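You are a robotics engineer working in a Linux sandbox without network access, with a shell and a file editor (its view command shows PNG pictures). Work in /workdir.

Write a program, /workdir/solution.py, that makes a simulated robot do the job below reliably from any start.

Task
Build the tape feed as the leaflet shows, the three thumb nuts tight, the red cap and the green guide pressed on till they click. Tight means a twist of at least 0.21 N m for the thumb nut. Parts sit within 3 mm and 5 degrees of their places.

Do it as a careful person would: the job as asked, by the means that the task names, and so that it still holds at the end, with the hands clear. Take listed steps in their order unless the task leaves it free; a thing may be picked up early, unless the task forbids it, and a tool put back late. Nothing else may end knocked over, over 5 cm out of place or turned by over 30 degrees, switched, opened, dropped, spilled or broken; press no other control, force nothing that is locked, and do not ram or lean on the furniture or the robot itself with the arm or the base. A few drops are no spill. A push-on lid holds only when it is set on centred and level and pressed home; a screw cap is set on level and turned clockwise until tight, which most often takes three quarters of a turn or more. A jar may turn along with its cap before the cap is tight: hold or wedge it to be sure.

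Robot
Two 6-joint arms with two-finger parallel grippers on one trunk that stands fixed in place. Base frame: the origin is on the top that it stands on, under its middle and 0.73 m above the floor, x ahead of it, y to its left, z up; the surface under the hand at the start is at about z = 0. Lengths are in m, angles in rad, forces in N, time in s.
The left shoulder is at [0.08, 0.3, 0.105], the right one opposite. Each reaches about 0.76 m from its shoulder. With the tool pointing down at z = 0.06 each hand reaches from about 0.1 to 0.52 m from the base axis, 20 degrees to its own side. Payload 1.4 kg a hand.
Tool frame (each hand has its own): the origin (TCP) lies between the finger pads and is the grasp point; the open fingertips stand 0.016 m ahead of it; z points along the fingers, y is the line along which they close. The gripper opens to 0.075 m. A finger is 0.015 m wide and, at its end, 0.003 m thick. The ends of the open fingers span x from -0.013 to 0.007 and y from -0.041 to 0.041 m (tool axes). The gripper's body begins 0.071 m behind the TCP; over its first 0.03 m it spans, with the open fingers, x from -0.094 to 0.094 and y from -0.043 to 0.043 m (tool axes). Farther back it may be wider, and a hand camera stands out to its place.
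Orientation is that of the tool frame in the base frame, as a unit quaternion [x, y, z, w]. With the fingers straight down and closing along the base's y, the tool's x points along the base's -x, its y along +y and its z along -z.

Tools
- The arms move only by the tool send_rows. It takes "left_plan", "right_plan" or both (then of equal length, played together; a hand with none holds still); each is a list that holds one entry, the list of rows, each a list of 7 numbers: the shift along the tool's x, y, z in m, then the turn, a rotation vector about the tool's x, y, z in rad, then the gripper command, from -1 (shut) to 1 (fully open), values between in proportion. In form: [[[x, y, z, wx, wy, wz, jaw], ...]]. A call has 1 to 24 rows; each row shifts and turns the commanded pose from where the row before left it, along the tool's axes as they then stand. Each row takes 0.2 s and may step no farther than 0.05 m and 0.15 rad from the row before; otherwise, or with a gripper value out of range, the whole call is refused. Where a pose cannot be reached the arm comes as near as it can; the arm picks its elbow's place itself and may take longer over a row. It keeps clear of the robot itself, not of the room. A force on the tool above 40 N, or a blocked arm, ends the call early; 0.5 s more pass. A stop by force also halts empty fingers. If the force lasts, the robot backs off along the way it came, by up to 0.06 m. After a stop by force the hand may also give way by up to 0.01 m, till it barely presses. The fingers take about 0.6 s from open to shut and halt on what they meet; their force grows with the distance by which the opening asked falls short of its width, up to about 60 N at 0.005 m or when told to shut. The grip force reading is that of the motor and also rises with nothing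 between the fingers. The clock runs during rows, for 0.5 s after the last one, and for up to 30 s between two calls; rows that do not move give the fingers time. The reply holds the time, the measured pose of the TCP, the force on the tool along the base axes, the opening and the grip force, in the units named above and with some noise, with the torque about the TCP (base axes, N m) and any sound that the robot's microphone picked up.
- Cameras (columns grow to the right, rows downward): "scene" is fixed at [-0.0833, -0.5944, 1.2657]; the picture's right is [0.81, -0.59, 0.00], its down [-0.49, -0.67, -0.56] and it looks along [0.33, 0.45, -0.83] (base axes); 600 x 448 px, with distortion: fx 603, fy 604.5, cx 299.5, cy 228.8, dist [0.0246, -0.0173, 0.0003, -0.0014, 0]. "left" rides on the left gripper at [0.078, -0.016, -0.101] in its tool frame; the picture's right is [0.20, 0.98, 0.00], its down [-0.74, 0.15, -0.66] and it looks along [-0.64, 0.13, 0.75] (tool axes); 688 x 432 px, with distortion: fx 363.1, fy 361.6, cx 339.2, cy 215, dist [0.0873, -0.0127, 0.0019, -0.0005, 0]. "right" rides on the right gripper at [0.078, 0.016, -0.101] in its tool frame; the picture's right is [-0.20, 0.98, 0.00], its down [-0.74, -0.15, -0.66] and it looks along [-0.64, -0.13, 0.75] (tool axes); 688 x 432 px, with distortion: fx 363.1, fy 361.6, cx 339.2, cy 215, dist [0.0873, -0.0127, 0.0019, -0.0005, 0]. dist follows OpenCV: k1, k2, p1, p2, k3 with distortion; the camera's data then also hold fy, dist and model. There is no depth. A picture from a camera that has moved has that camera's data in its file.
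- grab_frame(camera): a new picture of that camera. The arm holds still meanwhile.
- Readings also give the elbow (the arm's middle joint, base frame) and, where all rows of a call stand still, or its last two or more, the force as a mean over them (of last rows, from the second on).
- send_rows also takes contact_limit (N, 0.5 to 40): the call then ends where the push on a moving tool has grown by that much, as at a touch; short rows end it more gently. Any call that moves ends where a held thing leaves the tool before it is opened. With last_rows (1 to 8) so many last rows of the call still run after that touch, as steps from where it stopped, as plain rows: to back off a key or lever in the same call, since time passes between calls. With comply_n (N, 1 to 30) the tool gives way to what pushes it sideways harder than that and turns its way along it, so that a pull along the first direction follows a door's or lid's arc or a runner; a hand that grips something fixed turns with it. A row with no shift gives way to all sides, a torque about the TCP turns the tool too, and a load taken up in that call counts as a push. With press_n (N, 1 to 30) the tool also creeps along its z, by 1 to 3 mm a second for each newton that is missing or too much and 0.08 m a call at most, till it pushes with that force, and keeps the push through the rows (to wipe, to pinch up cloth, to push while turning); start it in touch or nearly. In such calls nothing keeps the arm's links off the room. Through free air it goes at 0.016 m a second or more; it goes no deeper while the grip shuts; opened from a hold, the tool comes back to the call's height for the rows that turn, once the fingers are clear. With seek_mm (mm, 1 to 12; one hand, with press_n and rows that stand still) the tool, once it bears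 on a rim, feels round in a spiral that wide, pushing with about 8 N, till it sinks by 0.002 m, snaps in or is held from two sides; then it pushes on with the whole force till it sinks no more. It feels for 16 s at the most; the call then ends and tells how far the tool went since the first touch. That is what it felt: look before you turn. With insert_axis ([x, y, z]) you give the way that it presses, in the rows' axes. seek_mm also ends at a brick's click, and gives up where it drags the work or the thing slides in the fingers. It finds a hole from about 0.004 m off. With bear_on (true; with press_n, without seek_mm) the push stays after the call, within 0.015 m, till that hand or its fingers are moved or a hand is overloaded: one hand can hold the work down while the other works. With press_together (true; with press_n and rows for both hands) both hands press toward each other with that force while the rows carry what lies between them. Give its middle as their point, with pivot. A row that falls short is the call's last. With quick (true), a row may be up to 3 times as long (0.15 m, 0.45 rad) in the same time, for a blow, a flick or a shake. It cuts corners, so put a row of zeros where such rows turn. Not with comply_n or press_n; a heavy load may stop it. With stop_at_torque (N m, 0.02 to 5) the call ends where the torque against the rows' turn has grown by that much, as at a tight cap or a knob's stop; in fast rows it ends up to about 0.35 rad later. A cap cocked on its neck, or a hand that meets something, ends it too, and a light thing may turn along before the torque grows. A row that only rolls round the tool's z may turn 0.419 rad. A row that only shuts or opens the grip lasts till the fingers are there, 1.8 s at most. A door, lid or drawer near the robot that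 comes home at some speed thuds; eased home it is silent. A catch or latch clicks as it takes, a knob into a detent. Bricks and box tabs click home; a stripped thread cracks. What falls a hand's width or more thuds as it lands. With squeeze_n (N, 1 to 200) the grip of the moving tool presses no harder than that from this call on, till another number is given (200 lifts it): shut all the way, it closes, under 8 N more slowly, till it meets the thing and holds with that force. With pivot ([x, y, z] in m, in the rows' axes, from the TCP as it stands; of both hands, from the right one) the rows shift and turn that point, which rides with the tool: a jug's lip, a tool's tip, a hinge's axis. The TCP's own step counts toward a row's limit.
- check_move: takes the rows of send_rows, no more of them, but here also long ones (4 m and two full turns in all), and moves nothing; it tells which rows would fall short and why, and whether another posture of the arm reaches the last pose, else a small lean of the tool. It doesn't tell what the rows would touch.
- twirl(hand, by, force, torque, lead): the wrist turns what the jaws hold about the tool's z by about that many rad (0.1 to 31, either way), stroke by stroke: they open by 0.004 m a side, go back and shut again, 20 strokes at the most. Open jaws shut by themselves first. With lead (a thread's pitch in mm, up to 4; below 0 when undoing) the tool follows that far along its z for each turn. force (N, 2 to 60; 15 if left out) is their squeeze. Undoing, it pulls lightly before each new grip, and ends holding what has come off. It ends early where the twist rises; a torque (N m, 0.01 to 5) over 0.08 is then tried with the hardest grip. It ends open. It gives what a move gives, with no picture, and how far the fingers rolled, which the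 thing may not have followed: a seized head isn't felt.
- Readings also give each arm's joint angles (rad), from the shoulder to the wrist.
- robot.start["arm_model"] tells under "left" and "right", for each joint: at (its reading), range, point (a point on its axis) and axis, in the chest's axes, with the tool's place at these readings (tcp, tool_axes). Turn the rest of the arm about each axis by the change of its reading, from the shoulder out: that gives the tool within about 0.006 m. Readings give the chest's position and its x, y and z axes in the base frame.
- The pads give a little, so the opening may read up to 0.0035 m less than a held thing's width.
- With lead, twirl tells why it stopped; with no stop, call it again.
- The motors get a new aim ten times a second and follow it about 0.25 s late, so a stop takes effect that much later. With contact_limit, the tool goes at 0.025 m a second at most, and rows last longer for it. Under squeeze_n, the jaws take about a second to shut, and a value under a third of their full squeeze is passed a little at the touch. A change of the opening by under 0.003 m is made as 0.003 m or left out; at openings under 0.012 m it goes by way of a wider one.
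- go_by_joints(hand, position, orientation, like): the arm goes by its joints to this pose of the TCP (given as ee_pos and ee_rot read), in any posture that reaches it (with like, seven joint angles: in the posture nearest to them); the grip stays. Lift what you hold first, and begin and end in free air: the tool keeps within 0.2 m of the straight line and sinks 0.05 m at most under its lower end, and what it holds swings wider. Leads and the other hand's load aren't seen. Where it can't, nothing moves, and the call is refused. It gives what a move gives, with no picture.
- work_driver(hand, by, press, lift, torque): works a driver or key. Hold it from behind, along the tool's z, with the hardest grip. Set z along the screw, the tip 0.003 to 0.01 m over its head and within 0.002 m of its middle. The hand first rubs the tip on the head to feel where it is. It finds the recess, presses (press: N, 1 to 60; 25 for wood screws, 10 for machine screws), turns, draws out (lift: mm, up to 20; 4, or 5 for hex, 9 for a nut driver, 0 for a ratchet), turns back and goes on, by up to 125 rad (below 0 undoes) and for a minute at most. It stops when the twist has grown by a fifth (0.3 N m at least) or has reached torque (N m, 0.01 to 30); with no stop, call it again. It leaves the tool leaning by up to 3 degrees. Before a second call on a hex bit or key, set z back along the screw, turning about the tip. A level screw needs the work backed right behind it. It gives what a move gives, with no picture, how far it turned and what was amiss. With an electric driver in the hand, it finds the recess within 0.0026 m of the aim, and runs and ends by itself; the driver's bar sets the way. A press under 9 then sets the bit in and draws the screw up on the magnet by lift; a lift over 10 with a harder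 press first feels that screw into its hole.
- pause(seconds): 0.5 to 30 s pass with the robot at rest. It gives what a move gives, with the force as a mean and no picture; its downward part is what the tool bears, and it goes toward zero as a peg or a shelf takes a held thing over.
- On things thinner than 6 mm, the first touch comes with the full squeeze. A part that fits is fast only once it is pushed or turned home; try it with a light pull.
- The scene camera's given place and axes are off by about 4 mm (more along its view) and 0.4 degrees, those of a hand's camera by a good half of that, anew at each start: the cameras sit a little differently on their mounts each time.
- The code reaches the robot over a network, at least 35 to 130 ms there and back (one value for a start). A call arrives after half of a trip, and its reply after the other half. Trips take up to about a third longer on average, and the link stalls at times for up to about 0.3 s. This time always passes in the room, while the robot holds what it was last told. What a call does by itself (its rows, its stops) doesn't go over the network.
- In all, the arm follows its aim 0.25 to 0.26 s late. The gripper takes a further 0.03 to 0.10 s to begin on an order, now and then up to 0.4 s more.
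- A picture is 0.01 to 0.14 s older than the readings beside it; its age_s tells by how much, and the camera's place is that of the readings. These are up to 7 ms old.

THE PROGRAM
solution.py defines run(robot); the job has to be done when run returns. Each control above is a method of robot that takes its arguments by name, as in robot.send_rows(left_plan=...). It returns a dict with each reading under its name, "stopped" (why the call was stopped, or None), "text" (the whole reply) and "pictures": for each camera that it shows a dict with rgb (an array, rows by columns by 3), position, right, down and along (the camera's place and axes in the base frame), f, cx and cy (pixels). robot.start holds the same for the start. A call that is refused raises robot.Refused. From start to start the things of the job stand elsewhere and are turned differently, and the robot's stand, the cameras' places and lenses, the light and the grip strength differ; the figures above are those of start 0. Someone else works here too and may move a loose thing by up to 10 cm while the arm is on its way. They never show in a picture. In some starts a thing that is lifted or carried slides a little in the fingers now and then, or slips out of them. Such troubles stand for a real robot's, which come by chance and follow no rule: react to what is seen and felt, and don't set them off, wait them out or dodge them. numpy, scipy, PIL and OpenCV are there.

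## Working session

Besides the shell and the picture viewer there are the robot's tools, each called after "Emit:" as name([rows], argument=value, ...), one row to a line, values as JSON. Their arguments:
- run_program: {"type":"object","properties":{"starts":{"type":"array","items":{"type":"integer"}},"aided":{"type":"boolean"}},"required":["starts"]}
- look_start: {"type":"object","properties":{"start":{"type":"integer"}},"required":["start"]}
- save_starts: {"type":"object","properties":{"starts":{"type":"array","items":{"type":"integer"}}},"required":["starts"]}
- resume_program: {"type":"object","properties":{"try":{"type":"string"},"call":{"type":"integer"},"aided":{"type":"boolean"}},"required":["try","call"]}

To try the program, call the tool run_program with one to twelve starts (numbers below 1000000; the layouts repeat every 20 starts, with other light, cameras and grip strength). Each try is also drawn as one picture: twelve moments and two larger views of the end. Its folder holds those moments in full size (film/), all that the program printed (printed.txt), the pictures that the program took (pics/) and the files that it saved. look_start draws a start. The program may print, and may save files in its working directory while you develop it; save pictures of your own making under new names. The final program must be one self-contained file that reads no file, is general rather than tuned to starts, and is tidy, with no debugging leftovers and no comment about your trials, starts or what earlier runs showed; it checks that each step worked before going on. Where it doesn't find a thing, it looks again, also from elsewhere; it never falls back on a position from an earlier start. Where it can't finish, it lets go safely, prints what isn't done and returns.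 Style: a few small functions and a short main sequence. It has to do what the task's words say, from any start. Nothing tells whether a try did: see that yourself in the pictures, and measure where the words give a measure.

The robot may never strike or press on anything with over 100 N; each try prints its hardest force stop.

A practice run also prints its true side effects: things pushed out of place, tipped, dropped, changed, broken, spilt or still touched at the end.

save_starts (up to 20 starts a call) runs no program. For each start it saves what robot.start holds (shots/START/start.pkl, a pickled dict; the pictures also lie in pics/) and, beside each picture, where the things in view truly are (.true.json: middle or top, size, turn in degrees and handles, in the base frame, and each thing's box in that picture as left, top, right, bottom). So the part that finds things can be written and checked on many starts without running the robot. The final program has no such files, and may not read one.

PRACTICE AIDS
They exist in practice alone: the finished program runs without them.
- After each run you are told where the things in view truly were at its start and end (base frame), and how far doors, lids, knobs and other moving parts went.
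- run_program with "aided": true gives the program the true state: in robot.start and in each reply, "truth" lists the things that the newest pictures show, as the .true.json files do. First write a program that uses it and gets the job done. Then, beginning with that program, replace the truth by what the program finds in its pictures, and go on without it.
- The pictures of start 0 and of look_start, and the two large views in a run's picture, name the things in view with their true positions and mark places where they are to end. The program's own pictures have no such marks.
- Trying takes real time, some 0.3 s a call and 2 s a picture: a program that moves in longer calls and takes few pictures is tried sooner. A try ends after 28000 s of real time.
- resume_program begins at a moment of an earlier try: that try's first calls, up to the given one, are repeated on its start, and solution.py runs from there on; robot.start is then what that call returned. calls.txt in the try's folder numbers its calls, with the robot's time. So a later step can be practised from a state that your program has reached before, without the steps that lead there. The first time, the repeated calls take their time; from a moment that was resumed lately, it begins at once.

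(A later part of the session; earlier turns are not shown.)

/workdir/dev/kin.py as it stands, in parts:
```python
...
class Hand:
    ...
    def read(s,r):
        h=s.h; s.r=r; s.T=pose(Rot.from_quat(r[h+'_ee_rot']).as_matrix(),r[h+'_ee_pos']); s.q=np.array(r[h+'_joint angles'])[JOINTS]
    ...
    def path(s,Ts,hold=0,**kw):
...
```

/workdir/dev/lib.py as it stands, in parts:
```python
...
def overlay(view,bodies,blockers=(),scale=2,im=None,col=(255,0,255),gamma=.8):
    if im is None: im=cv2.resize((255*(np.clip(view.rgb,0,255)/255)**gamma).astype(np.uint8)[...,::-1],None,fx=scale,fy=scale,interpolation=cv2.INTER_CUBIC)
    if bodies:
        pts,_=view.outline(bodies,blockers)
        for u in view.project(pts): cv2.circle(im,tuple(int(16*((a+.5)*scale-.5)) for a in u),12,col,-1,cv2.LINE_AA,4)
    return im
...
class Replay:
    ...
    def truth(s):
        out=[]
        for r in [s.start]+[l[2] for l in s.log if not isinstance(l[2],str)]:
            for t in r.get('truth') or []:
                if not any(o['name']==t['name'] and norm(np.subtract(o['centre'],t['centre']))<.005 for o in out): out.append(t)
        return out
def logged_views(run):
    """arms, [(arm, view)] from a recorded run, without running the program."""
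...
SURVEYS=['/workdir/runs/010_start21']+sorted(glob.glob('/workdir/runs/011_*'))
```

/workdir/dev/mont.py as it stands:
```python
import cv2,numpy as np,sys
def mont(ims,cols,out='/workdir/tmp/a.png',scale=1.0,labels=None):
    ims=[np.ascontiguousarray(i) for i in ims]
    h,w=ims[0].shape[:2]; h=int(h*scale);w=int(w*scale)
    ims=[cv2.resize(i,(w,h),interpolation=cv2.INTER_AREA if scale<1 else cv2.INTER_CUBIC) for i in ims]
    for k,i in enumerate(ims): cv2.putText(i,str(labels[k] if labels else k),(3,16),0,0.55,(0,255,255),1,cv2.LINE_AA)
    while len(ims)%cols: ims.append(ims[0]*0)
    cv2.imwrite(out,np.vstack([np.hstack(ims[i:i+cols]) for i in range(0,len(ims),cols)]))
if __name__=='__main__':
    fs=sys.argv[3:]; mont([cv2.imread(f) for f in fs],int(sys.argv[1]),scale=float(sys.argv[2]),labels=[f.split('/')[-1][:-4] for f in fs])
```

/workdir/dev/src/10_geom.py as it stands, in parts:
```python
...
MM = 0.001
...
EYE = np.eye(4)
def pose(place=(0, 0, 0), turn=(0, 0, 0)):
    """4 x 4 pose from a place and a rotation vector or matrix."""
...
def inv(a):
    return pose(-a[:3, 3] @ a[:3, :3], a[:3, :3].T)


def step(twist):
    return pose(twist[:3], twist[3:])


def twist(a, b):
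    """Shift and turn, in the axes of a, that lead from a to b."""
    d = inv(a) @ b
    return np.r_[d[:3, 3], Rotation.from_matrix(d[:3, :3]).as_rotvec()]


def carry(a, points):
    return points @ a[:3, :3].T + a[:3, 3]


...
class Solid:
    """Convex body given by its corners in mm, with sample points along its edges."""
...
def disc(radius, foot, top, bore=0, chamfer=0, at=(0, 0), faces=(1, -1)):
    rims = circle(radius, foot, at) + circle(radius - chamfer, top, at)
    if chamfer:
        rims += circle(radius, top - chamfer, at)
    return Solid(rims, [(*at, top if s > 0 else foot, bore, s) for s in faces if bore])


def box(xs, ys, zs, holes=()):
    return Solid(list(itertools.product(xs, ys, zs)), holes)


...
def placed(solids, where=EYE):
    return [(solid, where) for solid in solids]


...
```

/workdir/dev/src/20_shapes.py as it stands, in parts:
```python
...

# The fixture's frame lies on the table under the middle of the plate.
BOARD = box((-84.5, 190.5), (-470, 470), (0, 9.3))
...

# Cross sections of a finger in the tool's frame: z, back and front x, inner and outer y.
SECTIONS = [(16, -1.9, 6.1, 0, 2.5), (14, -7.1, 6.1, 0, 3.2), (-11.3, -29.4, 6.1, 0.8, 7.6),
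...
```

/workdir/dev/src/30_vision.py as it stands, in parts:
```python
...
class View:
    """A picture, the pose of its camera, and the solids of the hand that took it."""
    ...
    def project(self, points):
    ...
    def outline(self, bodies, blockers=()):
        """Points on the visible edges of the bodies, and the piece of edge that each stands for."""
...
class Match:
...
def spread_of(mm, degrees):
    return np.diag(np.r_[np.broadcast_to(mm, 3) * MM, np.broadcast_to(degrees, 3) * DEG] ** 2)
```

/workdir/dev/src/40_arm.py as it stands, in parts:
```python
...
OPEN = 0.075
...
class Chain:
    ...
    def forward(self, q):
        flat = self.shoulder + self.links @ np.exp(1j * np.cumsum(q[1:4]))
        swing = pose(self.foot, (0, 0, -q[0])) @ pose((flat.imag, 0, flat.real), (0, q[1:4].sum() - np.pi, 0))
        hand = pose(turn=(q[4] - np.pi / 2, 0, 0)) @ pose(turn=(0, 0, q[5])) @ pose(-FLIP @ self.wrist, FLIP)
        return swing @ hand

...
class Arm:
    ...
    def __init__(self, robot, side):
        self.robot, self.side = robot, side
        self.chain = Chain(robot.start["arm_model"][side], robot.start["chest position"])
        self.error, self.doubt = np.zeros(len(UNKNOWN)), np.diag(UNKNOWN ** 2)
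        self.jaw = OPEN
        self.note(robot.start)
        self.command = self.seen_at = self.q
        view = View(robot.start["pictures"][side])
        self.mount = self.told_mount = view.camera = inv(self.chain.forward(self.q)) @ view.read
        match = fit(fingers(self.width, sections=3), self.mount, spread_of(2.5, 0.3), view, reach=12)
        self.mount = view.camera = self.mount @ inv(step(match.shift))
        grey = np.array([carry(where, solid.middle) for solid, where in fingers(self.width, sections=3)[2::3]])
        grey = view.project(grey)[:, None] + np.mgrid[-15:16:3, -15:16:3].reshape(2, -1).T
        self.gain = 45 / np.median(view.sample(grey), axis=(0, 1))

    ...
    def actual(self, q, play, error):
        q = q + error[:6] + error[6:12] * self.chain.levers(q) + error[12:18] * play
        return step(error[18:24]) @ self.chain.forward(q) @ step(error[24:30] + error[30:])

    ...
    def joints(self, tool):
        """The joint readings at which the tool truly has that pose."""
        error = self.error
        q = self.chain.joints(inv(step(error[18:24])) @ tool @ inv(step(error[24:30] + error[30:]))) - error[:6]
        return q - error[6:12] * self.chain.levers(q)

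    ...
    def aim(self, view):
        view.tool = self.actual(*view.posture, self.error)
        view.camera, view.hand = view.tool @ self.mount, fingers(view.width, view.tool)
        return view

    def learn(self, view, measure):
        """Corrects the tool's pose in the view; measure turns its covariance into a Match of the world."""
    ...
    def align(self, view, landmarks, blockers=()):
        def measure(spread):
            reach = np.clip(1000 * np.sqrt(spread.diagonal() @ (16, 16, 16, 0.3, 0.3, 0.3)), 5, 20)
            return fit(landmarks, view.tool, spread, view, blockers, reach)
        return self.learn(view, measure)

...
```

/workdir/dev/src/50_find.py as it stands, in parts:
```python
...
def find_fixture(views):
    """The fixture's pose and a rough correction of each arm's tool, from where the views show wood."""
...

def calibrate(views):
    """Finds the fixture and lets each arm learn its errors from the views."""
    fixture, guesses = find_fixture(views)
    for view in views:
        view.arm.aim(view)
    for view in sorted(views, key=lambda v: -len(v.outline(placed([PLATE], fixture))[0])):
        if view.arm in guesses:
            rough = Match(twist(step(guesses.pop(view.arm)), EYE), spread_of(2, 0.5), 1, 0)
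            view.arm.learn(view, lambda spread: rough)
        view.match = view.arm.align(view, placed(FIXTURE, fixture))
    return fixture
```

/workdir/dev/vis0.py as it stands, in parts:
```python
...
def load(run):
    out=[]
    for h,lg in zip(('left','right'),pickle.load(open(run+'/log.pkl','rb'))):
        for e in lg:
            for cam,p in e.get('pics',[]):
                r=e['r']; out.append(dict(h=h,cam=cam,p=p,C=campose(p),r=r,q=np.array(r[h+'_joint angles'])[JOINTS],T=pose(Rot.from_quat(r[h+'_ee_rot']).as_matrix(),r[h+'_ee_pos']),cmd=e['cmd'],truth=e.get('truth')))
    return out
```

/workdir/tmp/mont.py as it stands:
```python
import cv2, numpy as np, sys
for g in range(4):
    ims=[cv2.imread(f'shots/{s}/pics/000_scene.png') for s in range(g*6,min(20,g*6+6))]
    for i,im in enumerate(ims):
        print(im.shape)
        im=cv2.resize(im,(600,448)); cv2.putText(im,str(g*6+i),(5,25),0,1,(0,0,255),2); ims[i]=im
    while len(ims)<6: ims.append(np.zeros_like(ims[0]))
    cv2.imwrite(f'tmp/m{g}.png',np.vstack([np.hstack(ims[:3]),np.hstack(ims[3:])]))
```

Emit:
run_program(starts=[22,26,28,30,32,33,37,38,39], aided=true)

```text
start 22: the program ran to its end; ended at 40 s after 30 calls; force stops 0; side effects: none; picture: runs/012_start22/film.png
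truly, at the start (base frame, m): brake ring middle [0.451, 0.261, 0.014], turned -147.0 degrees; reel platter middle [0.258, 0.384, 0.019], turned -96.0 degrees; small tape reel middle [0.434, 0.548, 0.019], turned 127.0 degrees; reel cover middle [0.435, 0.37, 0.024], turned 149.0 degrees; brass spacer middle [0.475, 0.098, 0.014], turned 171.0 degrees; guide roller middle [0.301, -0.32, 0.022], turned -114.0 degrees; brass spacer middle [0.512, 0.051, 0.014], turned -16.0 degrees; rubber roller middle [0.323, -0.13, 0.022], turned -15.0 degrees; brass spacer middle [0.502, 0.172, 0.014], turned 61.0 degrees; guide roller middle [0.259, -0.13, 0.022], turned -17.0 degrees; pillar sleeve middle [0.351, -0.202, 0.028], turned 162.0 degrees; pillar sleeve middle [0.369, -0.166, 0.028], turned 53.0 degrees; roller bridge middle [0.42, -0.22, 0.029], turned -90.0 degrees; thumb nut middle [0.443, -0.013, 0.016], turned -144.0 degrees; thumb nut middle [0.439, -0.11, 0.016], turned 142.0 degrees; thumb nut middle [0.262, 0.541, 0.016], turned 75.0 degrees
truly, at the end (base frame, m): brake ring middle [0.451, 0.261, 0.014], turned -147.0 degrees; reel platter middle [0.258, 0.384, 0.019], turned -96.0 degrees; small tape reel middle [0.434, 0.548, 0.019], turned 127.0 degrees; reel cover middle [0.435, 0.37, 0.024], turned 149.0 degrees; brass spacer middle [0.475, 0.098, 0.014], turned 171.0 degrees; guide roller middle [0.301, -0.32, 0.022], turned -114.0 degrees; brass spacer middle [0.512, 0.051, 0.014], turned -16.0 degrees; rubber roller middle [0.323, -0.13, 0.022], turned -15.0 degrees; brass spacer middle [0.502, 0.172, 0.014], turned 61.0 degrees; guide roller middle [0.259, -0.13, 0.022], turned -17.0 degrees; pillar sleeve middle [0.351, -0.202, 0.028],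 turned 162.0 degrees; pillar sleeve middle [0.369, -0.166, 0.028], turned 53.0 degrees; roller bridge middle [0.42, -0.22, 0.029], turned -90.0 degrees; thumb nut middle [0.443, -0.013, 0.016], turned -144.0 degrees; thumb nut middle [0.439, -0.11, 0.016], turned 142.0 degrees; thumb nut middle [0.262, 0.541, 0.016], turned 75.0 degrees

start 26: the program ran to its end; ended at 42 s after 30 calls; force stops 0; side effects: none; picture: runs/012_start26/film.png
truly, at the start (base frame, m): brake ring middle [0.465, 0.309, 0.014], turned 170.0 degrees; reel platter middle [0.32, 0.415, 0.019], turned -90.0 degrees; small tape reel middle [0.443, 0.561, 0.019], turned 30.0 degrees; reel cover middle [0.465, 0.415, 0.024], turned -90.0 degrees; brass spacer middle [0.492, 0.182, 0.014], turned 65.0 degrees; guide roller middle [0.416, -0.298, 0.022], turned -84.0 degrees; brass spacer middle [0.443, 0.154, 0.014], turned 180.0 degrees; rubber roller middle [0.335, -0.095, 0.022], turned -90.0 degrees; brass spacer middle [0.467, 0.069, 0.014], turned -90.0 degrees; guide roller middle [0.277, -0.085, 0.022], turned -125.0 degrees; pillar sleeve middle [0.485, -0.179, 0.034], turned 59.0 degrees; pillar sleeve middle [0.374, -0.156, 0.028], turned 57.0 degrees; roller bridge middle [0.42, -0.17, 0.029], turned -90.0 degrees; thumb nut middle [0.483, 0.135, 0.016], turned -1.0 degrees; thumb nut middle [0.385, -0.067, 0.016], turned 150.0 degrees; thumb nut middle [0.244, 0.555, 0.012], turned 120.0 degrees
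truly, at the end (base frame, m): brake ring middle [0.465, 0.309, 0.014], turned 170.0 degrees; reel platter middle [0.32, 0.415, 0.019], turned -90.0 degrees; small tape reel middle [0.443, 0.561, 0.019], turned 30.0 degrees; reel cover middle [0.465, 0.415, 0.024], turned -90.0 degrees; brass spacer middle [0.492, 0.182, 0.014], turned 65.0 degrees; guide roller middle [0.416, -0.298, 0.022], turned -84.0 degrees; brass spacer middle [0.443, 0.154, 0.014], turned 180.0 degrees; rubber roller middle [0.335, -0.095, 0.022], turned -90.0 degrees; brass spacer middle [0.467, 0.069, 0.014], turned -90.0 degrees; guide roller middle [0.277, -0.085, 0.022], turned -125.0 degrees; pillar sleeve middle [0.485, -0.179, 0.034], turned 59.0 degrees; pillar sleeve middle [0.374, -0.156, 0.028], turned 57.0 degrees; roller bridge middle [0.42, -0.17, 0.029], turned -90.0 degrees; thumb nut middle [0.483, 0.135, 0.016], turned -1.0 degrees; thumb nut middle [0.385, -0.067, 0.016], turned 150.0 degrees; thumb nut middle [0.244, 0.555, 0.012], turned 120.0 degrees

start 28: the program ran to its end; ended at 40 s after 30 calls; force stops 0; side effects: none; picture: runs/012_start28/film.png
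truly, at the start (base frame, m): brake ring middle [0.43, 0.237, 0.014], turned 50.0 degrees; reel platter middle [0.27, 0.365, 0.019], turned -90.0 degrees; small tape reel middle [0.251, 0.567, 0.018], turned 90.0 degrees; reel cover middle [0.417, 0.377, 0.024], turned 83.0 degrees; brass spacer middle [0.456, 0.124, 0.014], turned -13.0 degrees; guide roller middle [0.228, -0.298, 0.022], turned 123.0 degrees; brass spacer middle [0.395, -0.069, 0.014], turned -165.0 degrees; rubber roller middle [0.24, -0.18, 0.022], turned -10.0 degrees; brass spacer middle [0.46, 0.169, 0.014], turned 135.0 degrees; guide roller middle [0.311, -0.161, 0.022], turned 93.0 degrees; pillar sleeve middle [0.452, -0.137, 0.034], turned 23.0 degrees; pillar sleeve middle [0.186, 0.003, 0.019], turned 141.0 degrees; roller bridge middle [0.37, -0.22, 0.029], turned -90.0 degrees; thumb nut middle [0.39, 0.034, 0.016], turned 12.0 degrees; thumb nut middle [0.315, -0.118, 0.016], turned -176.0 degrees; thumb nut middle [0.208, 0.482, 0.016], turned -169.0 degrees
truly, at the end (base frame, m): brake ring middle [0.43, 0.237, 0.014], turned 50.0 degrees; reel platter middle [0.27, 0.365, 0.019], turned -90.0 degrees; small tape reel middle [0.251, 0.567, 0.018], turned 90.0 degrees; reel cover middle [0.417, 0.377, 0.024], turned 83.0 degrees; brass spacer middle [0.456, 0.124, 0.014], turned -13.0 degrees; guide roller middle [0.228, -0.298, 0.022], turned 123.0 degrees; brass spacer middle [0.395, -0.069, 0.014], turned -165.0 degrees; rubber roller middle [0.24, -0.18, 0.022], turned -10.0 degrees; brass spacer middle [0.46, 0.169, 0.014], turned 135.0 degrees; guide roller middle [0.311, -0.161, 0.022], turned 93.0 degrees; pillar sleeve middle [0.452, -0.137, 0.034], turned 23.0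 degrees; pillar sleeve middle [0.186, 0.003, 0.019], turned 141.0 degrees; roller bridge middle [0.37, -0.22, 0.029], turned -90.0 degrees; thumb nut middle [0.39, 0.034, 0.016], turned 12.0 degrees; thumb nut middle [0.315, -0.118, 0.016], turned -176.0 degrees; oil cap middle [0.466, -0.211, 0.023], turned 46.0 degrees

start 30: the program ran to its end; ended at 40 s after 30 calls; force stops 0; side effects: none; picture: runs/012_start30/film.png
truly, at the start (base frame, m): brake ring middle [0.493, 0.321, 0.014], turned -158.0 degrees; reel platter middle [0.301, 0.424, 0.019], turned 11.0 degrees; small tape reel middle [0.448, 0.625, 0.017], turned -105.0 degrees; reel cover middle [0.502, 0.442, 0.024], turned 57.0 degrees; brass spacer middle [0.441, 0.103, 0.014], turned -47.0 degrees; guide roller middle [0.331, -0.339, 0.018], turned 88.0 degrees; brass spacer middle [0.505, 0.174, 0.014], turned 5.0 degrees; rubber roller middle [0.239, -0.148, 0.018], turned -111.0 degrees; brass spacer middle [0.494, 0.109, 0.014], turned -89.0 degrees; guide roller middle [0.335, -0.165, 0.022], turned -90.0 degrees; pillar sleeve middle [0.325, -0.127, 0.028], turned 101.0 degrees; pillar sleeve middle [0.288, -0.141, 0.028], turned -81.0 degrees; roller bridge middle [0.42, -0.17, 0.029], turned -90.0 degrees; thumb nut middle [0.441, 0.021, 0.016], turned 85.0 degrees; thumb nut middle [0.497, -0.038, 0.016], turned -38.0 degrees; thumb nut middle [0.28, 0.622, 0.012], turned 88.0 degrees
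truly, at the end (base frame, m): brake ring middle [0.493, 0.321, 0.014], turned -158.0 degrees; reel platter middle [0.301, 0.424, 0.019], turned 11.0 degrees; small tape reel middle [0.448, 0.625, 0.017], turned -105.0 degrees; reel cover middle [0.502, 0.442, 0.024], turned 57.0 degrees; brass spacer middle [0.441, 0.103, 0.014], turned -47.0 degrees; guide roller middle [0.331, -0.339, 0.018], turned 88.0 degrees; brass spacer middle [0.505, 0.174, 0.014], turned 5.0 degrees; rubber roller middle [0.239, -0.148, 0.018], turned -111.0 degrees; brass spacer middle [0.494, 0.109, 0.014], turned -89.0 degrees; guide roller middle [0.335, -0.165, 0.022], turned -90.0 degrees; pillar sleeve middle [0.325, -0.127, 0.028], turned 101.0 degrees; pillar sleeve middle [0.288, -0.141, 0.028], turned -81.0 degrees; roller bridge middle [0.42, -0.17, 0.029], turned -90.0 degrees; thumb nut middle [0.441, 0.021, 0.016], turned 85.0 degrees; thumb nut middle [0.497, -0.038, 0.016], turned -38.0 degrees; thumb nut middle [0.28, 0.622, 0.012], turned 88.0 degrees

start 32: the program ran to its end; ended at 40 s after 30 calls; force stops 0; side effects: none; picture: runs/012_start32/film.png
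truly, at the start (base frame, m): brake ring middle [0.412, 0.078, 0.014], turned -61.0 degrees; reel platter middle [0.254, 0.356, 0.019], turned -96.0 degrees; small tape reel middle [0.395, 0.497, 0.019], turned -108.0 degrees; reel cover middle [0.415, 0.365, 0.024], turned -90.0 degrees; brass spacer middle [0.406, 0.026, 0.014], turned -27.0 degrees; guide roller middle [0.366, -0.349, 0.022], turned -29.0 degrees; brass spacer middle [0.434, -0.016, 0.014], turned 112.0 degrees; brass spacer middle [0.423, 0.269, 0.014], turned 178.0 degrees; guide roller middle [0.281, -0.148, 0.022], turned 129.0 degrees; pillar sleeve middle [0.231, -0.171, 0.028], turned -149.0 degrees; pillar sleeve middle [0.457, -0.131, 0.034], turned 65.0 degrees; roller bridge middle [0.37, -0.22, 0.029], turned -90.0 degrees; thumb nut middle [0.39, -0.032, 0.016], turned -160.0 degrees; thumb nut middle [0.382, -0.092, 0.016], turned 64.0 degrees; oil cap middle [0.442, -0.331, 0.017], turned -141.0 degrees; tape guide middle [0.246, -0.278, 0.018], turned 60.0 degrees
truly, at the end (base frame, m): brake ring middle [0.412, 0.078, 0.014], turned -61.0 degrees; reel platter middle [0.254, 0.356, 0.019], turned -96.0 degrees; small tape reel middle [0.395, 0.497, 0.019], turned -108.0 degrees; reel cover middle [0.415, 0.365, 0.024], turned -90.0 degrees; brass spacer middle [0.406, 0.026, 0.014], turned -27.0 degrees; guide roller middle [0.366, -0.349, 0.022], turned -29.0 degrees; brass spacer middle [0.434, -0.016, 0.014], turned 112.0 degrees; brass spacer middle [0.423, 0.269, 0.014], turned 178.0 degrees; guide roller middle [0.281, -0.148, 0.022], turned 129.0 degrees; pillar sleeve middle [0.231, -0.171, 0.028], turned -149.0 degrees; pillar sleeve middle [0.457, -0.131,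 0.034], turned 65.0 degrees; roller bridge middle [0.37, -0.22, 0.029], turned -90.0 degrees; thumb nut middle [0.39, -0.032, 0.016], turned -160.0 degrees; thumb nut middle [0.382, -0.092, 0.016], turned 64.0 degrees; thumb nut middle [0.207, 0.477, 0.016], turned 119.0 degrees; oil cap middle [0.442, -0.331, 0.017], turned -141.0 degrees

start 33: the program ran to its end; ended at 41 s after 30 calls; force stops 0; side effects: none; picture: runs/012_start33/film.png
truly, at the start (base frame, m): brake ring middle [0.454, 0.274, 0.014], turned -177.0 degrees; reel platter middle [0.32, 0.365, 0.019], turned -90.0 degrees; small tape reel middle [0.464, 0.502, 0.019], turned 79.0 degrees; reel cover middle [0.465, 0.365, 0.024], turned -90.0 degrees; brass spacer middle [0.482, -0.033, 0.014], turned 129.0 degrees; guide roller middle [0.287, -0.363, 0.022], turned 171.0 degrees; brass spacer middle [0.511, 0.183, 0.014], turned 165.0 degrees; rubber roller middle [0.238, -0.149, 0.018], turned 100.0 degrees; brass spacer middle [0.503, 0.05, 0.014], turned 28.0 degrees; guide roller middle [0.332, -0.234, 0.022], turned 35.0 degrees; pillar sleeve middle [0.258, -0.24, 0.028], turned 149.0 degrees; pillar sleeve middle [0.47, -0.182, 0.034], turned 116.0 degrees; roller bridge middle [0.42, -0.22, 0.029], turned -90.0 degrees; thumb nut middle [0.489, 0.118, 0.016], turned 43.0 degrees; oil cap middle [0.485, -0.367, 0.017], turned -137.0 degrees; tape guide middle [0.352, -0.292, 0.018], turned 81.0 degrees
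truly, at the end (base frame, m): brake ring middle [0.454, 0.274, 0.014], turned -177.0 degrees; reel platter middle [0.32, 0.365, 0.019], turned -90.0 degrees; small tape reel middle [0.464, 0.502, 0.019], turned 79.0 degrees; reel cover middle [0.465, 0.365, 0.024], turned -90.0 degrees; brass spacer middle [0.482, -0.033, 0.014], turned 129.0 degrees; guide roller middle [0.287, -0.363, 0.022], turned 171.0 degrees; brass spacer middle [0.511, 0.183, 0.014], turned 165.0 degrees; brass spacer middle [0.503, 0.05, 0.014], turned 28.0 degrees; guide roller middle [0.332, -0.234, 0.022], turned 35.0 degrees; pillar sleeve middle [0.47, -0.182, 0.034], turned 116.0 degrees; roller bridge middle [0.42, -0.22, 0.029], turned -90.0 degrees; thumb nut middle [0.314, -0.12, 0.016], turned -16.0 degrees; thumb nut middle [0.489, 0.118, 0.016], turned 43.0 degrees; thumb nut middle [0.297, 0.56, 0.016], turned 126.0 degrees; oil cap middle [0.485, -0.367, 0.017], turned -137.0 degrees; tape guide middle [0.352, -0.292, 0.018], turned 81.0 degrees

start 37: the program ran to its end; ended at 41 s after 30 calls; force stops 0; side effects: none; picture: runs/012_start37/film.png
truly, at the start (base frame, m): brake ring middle [0.46, 0.264, 0.014], turned -136.0 degrees; reel platter middle [0.264, 0.418, 0.019], turned -40.0 degrees; small tape reel middle [0.468, 0.51, 0.019], turned -97.0 degrees; reel cover middle [0.465, 0.365, 0.024], turned -90.0 degrees; brass spacer middle [0.452, 0.136, 0.014], turned -36.0 degrees; guide roller middle [0.361, -0.27, 0.022], turned 56.0 degrees; brass spacer middle [0.509, 0.135, 0.014], turned 14.0 degrees; rubber roller middle [0.289, -0.141, 0.022], turned -17.0 degrees; brass spacer middle [0.489, 0.022, 0.014], turned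 5.0 degrees; guide roller middle [0.351, -0.182, 0.022], turned 99.0 degrees; pillar sleeve middle [0.477, -0.13, 0.034], turned -12.0 degrees; pillar sleeve middle [0.235, -0.133, 0.019], turned -22.0 degrees; roller bridge middle [0.42, -0.22, 0.029], turned -90.0 degrees; thumb nut middle [0.369, -0.125, 0.016], turned -179.0 degrees; thumb nut middle [0.436, 0.03, 0.016], turned 111.0 degrees; thumb nut middle [0.379, 0.509, 0.016], turned 131.0 degrees
truly, at the end (base frame, m): brake ring middle [0.46, 0.264, 0.014], turned -136.0 degrees; reel platter middle [0.264, 0.418, 0.019], turned -40.0 degrees; small tape reel middle [0.468, 0.51, 0.019], turned -97.0 degrees; reel cover middle [0.465, 0.365, 0.024], turned -90.0 degrees; brass spacer middle [0.452, 0.136, 0.014], turned -36.0 degrees; guide roller middle [0.361, -0.27, 0.022], turned 56.0 degrees; brass spacer middle [0.509, 0.135, 0.014], turned 14.0 degrees; rubber roller middle [0.289, -0.141, 0.022], turned -17.0 degrees; brass spacer middle [0.489, 0.022, 0.014], turned 5.0 degrees; guide roller middle [0.351, -0.182, 0.022], turned 99.0 degrees; pillar sleeve middle [0.477, -0.13, 0.034], turned -12.0 degrees; pillar sleeve middle [0.235, -0.133, 0.019], turned -22.0 degrees; roller bridge middle [0.42, -0.22, 0.029], turned -90.0 degrees; thumb nut middle [0.369, -0.125, 0.016], turned -179.0 degrees; thumb nut middle [0.436, 0.03, 0.016], turned 111.0 degrees; thumb nut middle [0.379, 0.509, 0.016], turned 131.0 degrees

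start 38: the program ran to its end; ended at 41 s after 30 calls; force stops 0; side effects: none; picture: runs/012_start38/film.png
truly, at the start (base frame, m): brake ring middle [0.493, 0.367, 0.014], turned 149.0 degrees; reel platter middle [0.237, 0.526, 0.017], turned -156.0 degrees; small tape reel middle [0.438, 0.646, 0.019], turned -86.0 degrees; reel cover middle [0.465, 0.465, 0.024], turned -90.0 degrees; brass spacer middle [0.429, 0.172, 0.014], turned 10.0 degrees; guide roller middle [0.438, -0.261, 0.022], turned -96.0 degrees; brass spacer middle [0.486, 0.024, 0.014], turned -137.0 degrees; rubber roller middle [0.234, 0.091, 0.017], turned -47.0 degrees; brass spacer middle [0.435, 0.356, 0.014], turned 168.0 degrees; guide roller middle [0.335, -0.115, 0.022], turned -90.0 degrees; pillar sleeve middle [0.495, -0.132, 0.034], turned -143.0 degrees; pillar sleeve middle [0.278, -0.133, 0.028], turned 180.0 degrees; roller bridge middle [0.42, -0.12, 0.029], turned -90.0 degrees; thumb nut middle [0.444, 0.274, 0.016], turned 180.0 degrees; thumb nut middle [0.499, 0.148, 0.016], turned 55.0 degrees; thumb nut middle [0.283, 0.65, 0.016], turned -4.0 degrees
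truly, at the end (base frame, m): brake ring middle [0.493, 0.367, 0.014], turned 149.0 degrees; reel platter middle [0.237, 0.526, 0.017], turned -156.0 degrees; small tape reel middle [0.438, 0.646, 0.019], turned -86.0 degrees; reel cover middle [0.465, 0.465, 0.024], turned -90.0 degrees; brass spacer middle [0.429, 0.172, 0.014], turned 10.0 degrees; guide roller middle [0.438, -0.261, 0.022], turned -96.0 degrees; brass spacer middle [0.486, 0.024, 0.014], turned -137.0 degrees; rubber roller middle [0.234, 0.091, 0.017], turned -47.0 degrees; brass spacer middle [0.435, 0.356, 0.014], turned 168.0 degrees; guide roller middle [0.335, -0.115, 0.022], turned -90.0 degrees; pillar sleeve middle [0.495, -0.132, 0.034], turned -143.0 degrees; pillar sleeve middle [0.278, -0.133, 0.028], turned 180.0 degrees; roller bridge middle [0.42, -0.12, 0.029], turned -90.0 degrees; thumb nut middle [0.444, 0.274, 0.016], turned 180.0 degrees; thumb nut middle [0.499, 0.148, 0.016], turned 55.0 degrees; oil cap middle [0.573, -0.07, 0.008], turned 101.0 degrees

start 39: the program ran to its end; ended at 41 s after 30 calls; force stops 0; side effects: none; picture: runs/012_start39/film.png
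truly, at the start (base frame, m): brake ring middle [0.49, 0.296, 0.014], turned 60.0 degrees; reel platter middle [0.273, 0.432, 0.019], turned 86.0 degrees; small tape reel middle [0.358, 0.626, 0.017], turned -104.0 degrees; reel cover middle [0.465, 0.415, 0.024], turned -90.0 degrees; brass spacer middle [0.503, 0.178, 0.014], turned -162.0 degrees; guide roller middle [0.341, -0.281, 0.022], turned 23.0 degrees; brass spacer middle [0.511, 0.002, 0.014], turned 103.0 degrees; rubber roller middle [0.318, -0.113, 0.022], turned 136.0 degrees; brass spacer middle [0.454, -0.023, 0.014], turned -4.0 degrees; guide roller middle [0.271, -0.173, 0.022], turned 129.0 degrees; pillar sleeve middle [0.375, -0.117, 0.028], turned 38.0 degrees; pillar sleeve middle [0.375, -0.192, 0.028], turned -174.0 degrees; roller bridge middle [0.42, -0.17, 0.029], turned -90.0 degrees; thumb nut middle [0.434, 0.046, 0.016], turned -26.0 degrees; thumb nut middle [0.47, -0.065, 0.016], turned 72.0 degrees; thumb nut middle [0.495, 0.541, 0.016], turned 176.0 degrees
truly, at the end (base frame, m): brake ring middle [0.49, 0.296, 0.014], turned 60.0 degrees; reel platter middle [0.273, 0.432, 0.019], turned 86.0 degrees; small tape reel middle [0.358, 0.626, 0.017], turned -104.0 degrees; reel cover middle [0.465, 0.415, 0.024], turned -90.0 degrees; brass spacer middle [0.503, 0.178, 0.014], turned -162.0 degrees; guide roller middle [0.341, -0.281, 0.022], turned 23.0 degrees; brass spacer middle [0.511, 0.002, 0.014], turned 103.0 degrees; rubber roller middle [0.318, -0.113, 0.022], turned 136.0 degrees; brass spacer middle [0.454, -0.023, 0.014], turned -4.0 degrees; guide roller middle [0.271, -0.173, 0.022], turned 129.0 degrees; pillar sleeve middle [0.375, -0.117, 0.028],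 turned 38.0 degrees; pillar sleeve middle [0.375, -0.192, 0.028], turned -174.0 degrees; roller bridge middle [0.42, -0.17, 0.029], turned -90.0 degrees; thumb nut middle [0.434, 0.046, 0.016], turned -26.0 degrees; thumb nut middle [0.47, -0.065, 0.016], turned 72.0 degrees; thumb nut middle [0.495, 0.541, 0.016], turned 176.0 degrees
```

```bash
cd /workdir
sed -i "s#^SURVEYS=.*#SURVEYS=sorted(['/workdir/runs/010_start21']+glob.glob('/workdir/runs/01[12]_*'),key=lambda r:r[-2:])#" dev/lib.py
cd dev; cat > t6.py <<'E'
from lib import *
ims=[]
for n in (0,2,8,18):
    s=pickle.load(open(f'../shots/{n}/start.pkl','rb')); v=View(s['pictures']['scene']); T=json.load(open(f'../shots/{n}/pics/000_scene.true.json'))
    T=T if isinstance(T,list) else T['things']
    b=[t for t in T if t['name']=='roller bridge'][0]['centre']; F0=pose((b[0]-.085,b[1]+.315,0))
    im=overlay(v,[],scale=2)
    L=np.array([[200,-215,0],[200,185,0],[300,185,250],[300,-215,250]])*MM
    u=v.project(carry(F0,L))*2; cv2.polylines(im,[u.astype(np.int32)],True,(255,0,255),1)
    ims.append(im[0:600,500:1100])
mont(ims,2)
E
python3 t6.py
```

```text
(no output)
```

View /workdir/tmp/a.png

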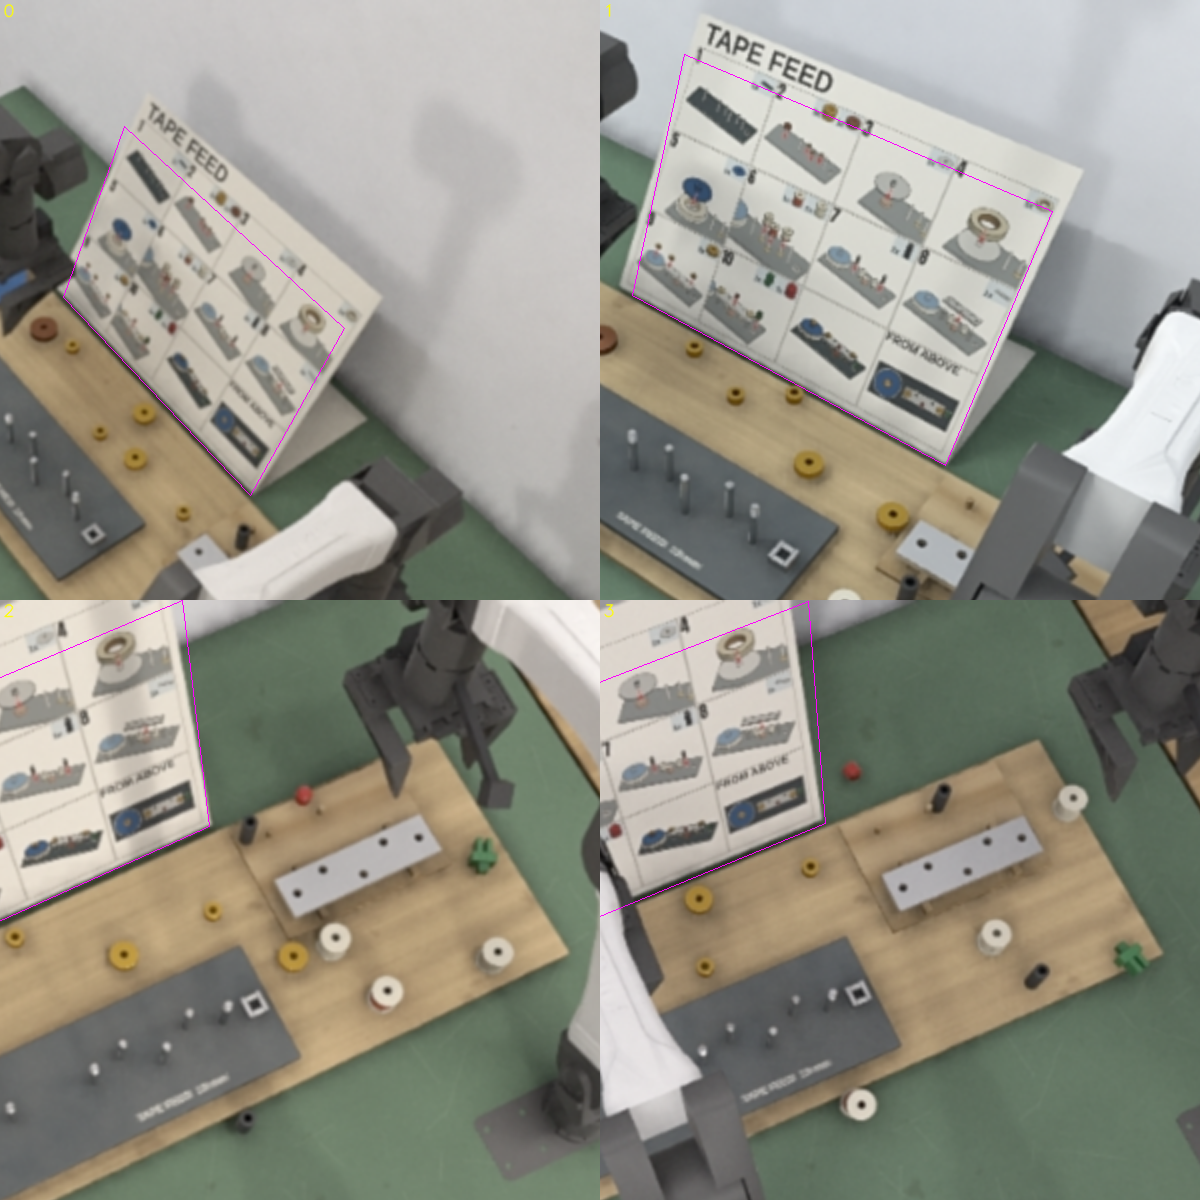

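```bash
cd /workdir/dev; cat > t6.py <<'E'
from lib import *
V={}
for n in (0,2):
    s=pickle.load(open(f'../shots/{n}/start.pkl','rb')); v=View(s['pictures']['scene']); T=json.load(open(f'../shots/{n}/pics/000_scene.true.json'))
    T=T if isinstance(T,list) else T['things']
    b=[t for t in T if t['name']=='roller bridge'][0]['centre']; F0=pose((b[0]-.085,b[1]+.315,0)); v.camera=inv(F0)@v.camera; V[n]=v
obs=[(0,'tr',383,298),(0,'tl',146,95),(0,'br',251,494),(0,'back',368,421),(2,'tr',483,170),(2,'tl',98,14),(2,'bl',20,288),(2,'br',346,466),(2,'back',435,352)]
def res(p):
    x0,y0,y1,xt,zt,xb=p; P=dict(tr=(xt,y0,zt),tl=(xt,y1,zt),br=(x0,y0,0),bl=(x0,y1,0),back=(xb,y0,0))
    return np.concatenate([V[n].project(np.array(P[k])*MM)-((u+500)/2,w/2) for n,k,u,w in obs])
r=least_squares(res,[200,-215,200,320,280,400]); print(r.x,r.fun)
E
python3 t6.py; cd ..; python3 - <<'E'
import cv2,sys; sys.path.insert(0,'dev')
from mont import mont
import glob
a=cv2.imread('runs/011_start20/pics/031_right.png')[0:260,250:560]; b=cv2.imread('runs/011_start20/pics/033_right.png')[90:350,290:600]
c=cv2.imread('runs/012_start38/pics/031_right.png')[0:260,250:560]; d=cv2.imread('runs/012_start38/pics/033_right.png')[90:350,290:600]
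mont([a,b,c,d],2,scale=2)
E
```

```text
[ 200.77 -215.49  204.75  350.41  262.97  394.68] [-0.87  0.8   0.51 -0.88  0.25  0.97 -0.74 -0.46  0.01  0.17  0.51 -0.23 -0.32  0.08  0.16 -0.61  0.27 -0.24]
```

View /workdir/tmp/a.png

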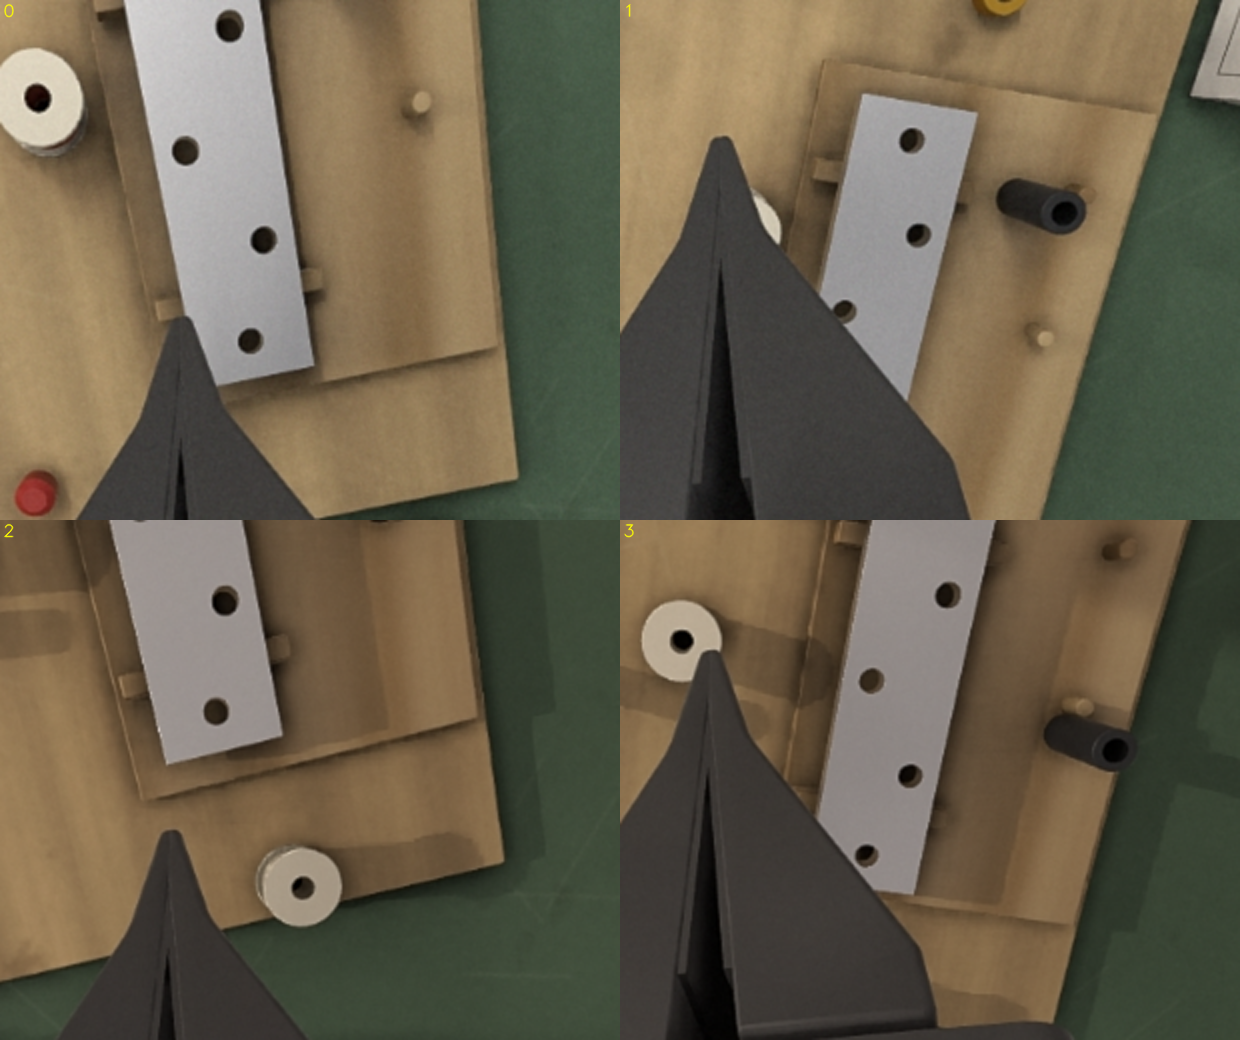

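```bash
cd /workdir/dev; python3 - <<'E'
import re
p='src/20_shapes.py'; s=open(p).read()
a=s.index('# The fixture'); b=s.index('# Cross sections')
s=s[:a]+'''# All poses are given in the frame of the base plate, which lies on the table under the plate's middle.
DECK = 21.2
BOARD = box((-84.5, 190), (-470, 470), (0, 9.4))
PLATE = box((-64.8, 64.8), (-171.5, 171.5), (9.4, DECK))
SOCKET = box((-10.3, 10.3), (-162.3, -141.7), (DECK, 32.7))
PINS = {"spindle": (0, 108, 80.4), "far pillar": (0, 22, 77.1), "near pillar": (0, -118, 77.1),
        "far pin": (11, -13, 69.7), "middle pin": (-11, -48, 75.6), "near pin": (11, -83, 69.7)}
FIXTURE = [BOARD, PLATE, SOCKET, *(disc(3.9, DECK, z, chamfer=1.7, at=(x, y)) for x, y, z in PINS.values())]
STAND = [box((50, 186), (-410, -220), (9.4, 15)), *(box((52, 118), (y - 4, y + 4), (15, 25)) for y in (-260, -370)),
         *(disc(3.5, 15, 33, at=(160, y)) for y in (-255, -315))]
LEAFLET = Solid([(x, y, z) for x, z in ((200, 0), (350, 265), (396, 0)) for y in (-216, 206)])

'''+s[b:]
open(p,'w').write(s)
p='src/40_arm.py'; s=open(p).read()
s=s.replace("self.jaw = OPEN\n        self.note","self.base, self.jaw = EYE, OPEN\n        self.note")
s=s.replace("return step(error[18:24]) @ self.chain.forward(q)","return self.base @ step(error[18:24]) @ self.chain.forward(q)")
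s=s.replace("inv(step(error[18:24])) @ tool","inv(self.base @ step(error[18:24])) @ tool")
open(p,'w').write(s)
p='src/50_find.py'; s=open(p).read()
a=s.index('def calibrate')
s=s[:a]+'''def calibrate(views):
    """Finds the fixture and lets each arm learn its errors from the views."""
    fixture, guesses = find_fixture(views)
    for view in views:
        view.arm.base = inv(fixture)
        view.arm.aim(view)
    for view in sorted(views, key=lambda v: -len(v.outline(placed([PLATE]))[0])):
        if view.arm in guesses:
            rough = Match(twist(step(guesses.pop(view.arm)), EYE), spread_of(2, 0.5), 1, 0)
            view.arm.learn(view, lambda spread: rough)
        view.match = view.arm.align(view, placed(FIXTURE))
    return fixture
'''
open(p,'w').write(s)
E
cat > t4.py <<'E'
from lib import *
out={}
for run in SURVEYS:
    rb,arms,V=logged_views(run); T=rb.truth(); b=[t for t in T if t['name']=='roller bridge'][0]['centre']; F0=pose((b[0]-.085,b[1]+.315,0))
    V=[v for a,v in V]; t=time.time(); F=calibrate(V)
    for t_ in T: t_['c']=carry(inv(F0),np.array(t_['centre']))
    print(run[-2:],twist(F0,F)[[0,1,5]]*1000,'%.1fs'%(time.time()-t),np.array([v.match.support for v in V]),len(T))
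    for a in arms.values(): a.robot=None
    for v in V: v.rgb=v.rgb.astype(np.float16)
    pickle.dump((F,F0,V,T),open(f'../tmp/survey{run[-2:]}.pkl','wb'))
E
cat >> lib.py <<'E'
def survey_data(n):
    F,F0,V,T=pickle.load(open(f'/workdir/tmp/survey{n}.pkl','rb'))
    for v in V: v.rgb=v.rgb.astype(np.float32)
    return F,F0,V,T
E
rm ../tmp/surveys.pkl; df -h /workdir | tail -1; python3 t4.py
```

```text
/dev/vda        252G  2.4G   79G   3% /
20 [  0.24  -6.51 -19.8 ] 3.2s [0.79 0.72 0.92 0.58 0.78 0.56 0.   0.58 1.   0.98 0.69 0.75] 16
21 [ 1.24  1.53 -0.86] 3.3s [0.   0.92 0.76 0.75 0.85 0.7  0.59 0.   0.94 0.88 0.95 0.9  0.86 0.69] 16
22 [-4.43 -1.29 -9.26] 3.2s [0.59 0.62 0.9  0.91 0.88 0.82 0.64 0.58 0.98 0.95 0.82 0.67] 16
23 [-16.4    5.46  20.69] 3.1s [0.71 0.82 0.82 0.8  0.8  0.96 0.   0.45 0.46 0.83 0.79 0.78] 16
24 [ 6.6   6.78 21.91] 3.0s [0.9  0.72 0.86 0.72 0.82 0.56 0.   0.41 0.92 0.97 0.89 0.56] 16
25 [-21.73   3.41  12.31] 3.2s [0.8  0.68 0.88 0.84 0.72 0.92 0.88 0.57 0.96 0.88 0.79 0.83] 17
26 [  4.17  -4.42 -13.44] 2.7s [0.95 0.73 0.92 0.68 0.72 0.7  0.   0.97 1.   1.   0.92 0.78] 16
27 [10.76  1.89 -7.46] 3.2s [0.42 0.61 0.78 0.61 0.77 0.74 0.   0.76 1.   0.88 0.92 0.72] 18
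28 [-5.3   1.94 15.49] 3.3s [0.89 0.85 0.88 0.74 0.41 0.44 0.64 0.64 0.96 0.88 0.76 0.78] 16
29 [10.38  2.15 19.94] 3.3s [0.85 0.91 0.67 0.61 0.62 0.69 0.   0.83 0.96 1.   0.9  0.92] 16
30 [ -2.4  -11.25 -54.79] 3.4s [0.82 0.66 0.85 0.62 0.75 0.64 0.57 0.56 0.92 0.9  0.79 0.85] 16
31 [-2.43  1.55  9.83] 3.4s [0.75 0.62 0.81 0.65 0.65 0.64 0.   0.91 0.97 1.   0.83 0.77] 17
32 [-7.86  2.81 15.56] 3.3s [0.76 0.71 0.79 0.66 0.65 0.68 0.66 0.59 1.   0.92 0.84 0.85] 18
33 [  3.66 -11.54 -33.3 ] 3.1s [0.92 0.89 0.77 0.75 0.7  0.84 0.63 0.64 0.86 0.93 0.75 0.74] 18
34 [-9.83  1.14 14.1 ] 3.0s [0.65 0.78 0.81 0.81 0.81 0.97 0.   0.47 0.49 0.96 1.   0.74] 17
35 [-13.74   3.64  13.04] 3.1s [0.79 0.69 0.8  0.77 0.81 0.86 1.   0.57 0.93 0.81 0.9  0.76] 18
36 [ -2.02  -5.08 -19.86] 3.9s [0.72 0.81 0.86 0.74 0.76 0.75 0.97 0.97 0.93 0.87 0.91 0.77] 18
37 [-5.91  1.91  6.95] 3.4s [0.68 0.65 0.86 0.9  0.84 0.8  0.83 0.6  1.   1.   0.89 0.75] 16
38 [  4.34  -7.15 -34.75] 3.3s [0.74 0.68 0.88 0.83 0.91 0.83 0.   0.72 0.55 0.91 0.86 0.61] 17
39 [ 1.64  5.23 17.38] 3.2s [0.53 0.63 0.9  0.69 0.78 0.5  0.   0.55 0.92 0.97 0.71 0.81] 16
```

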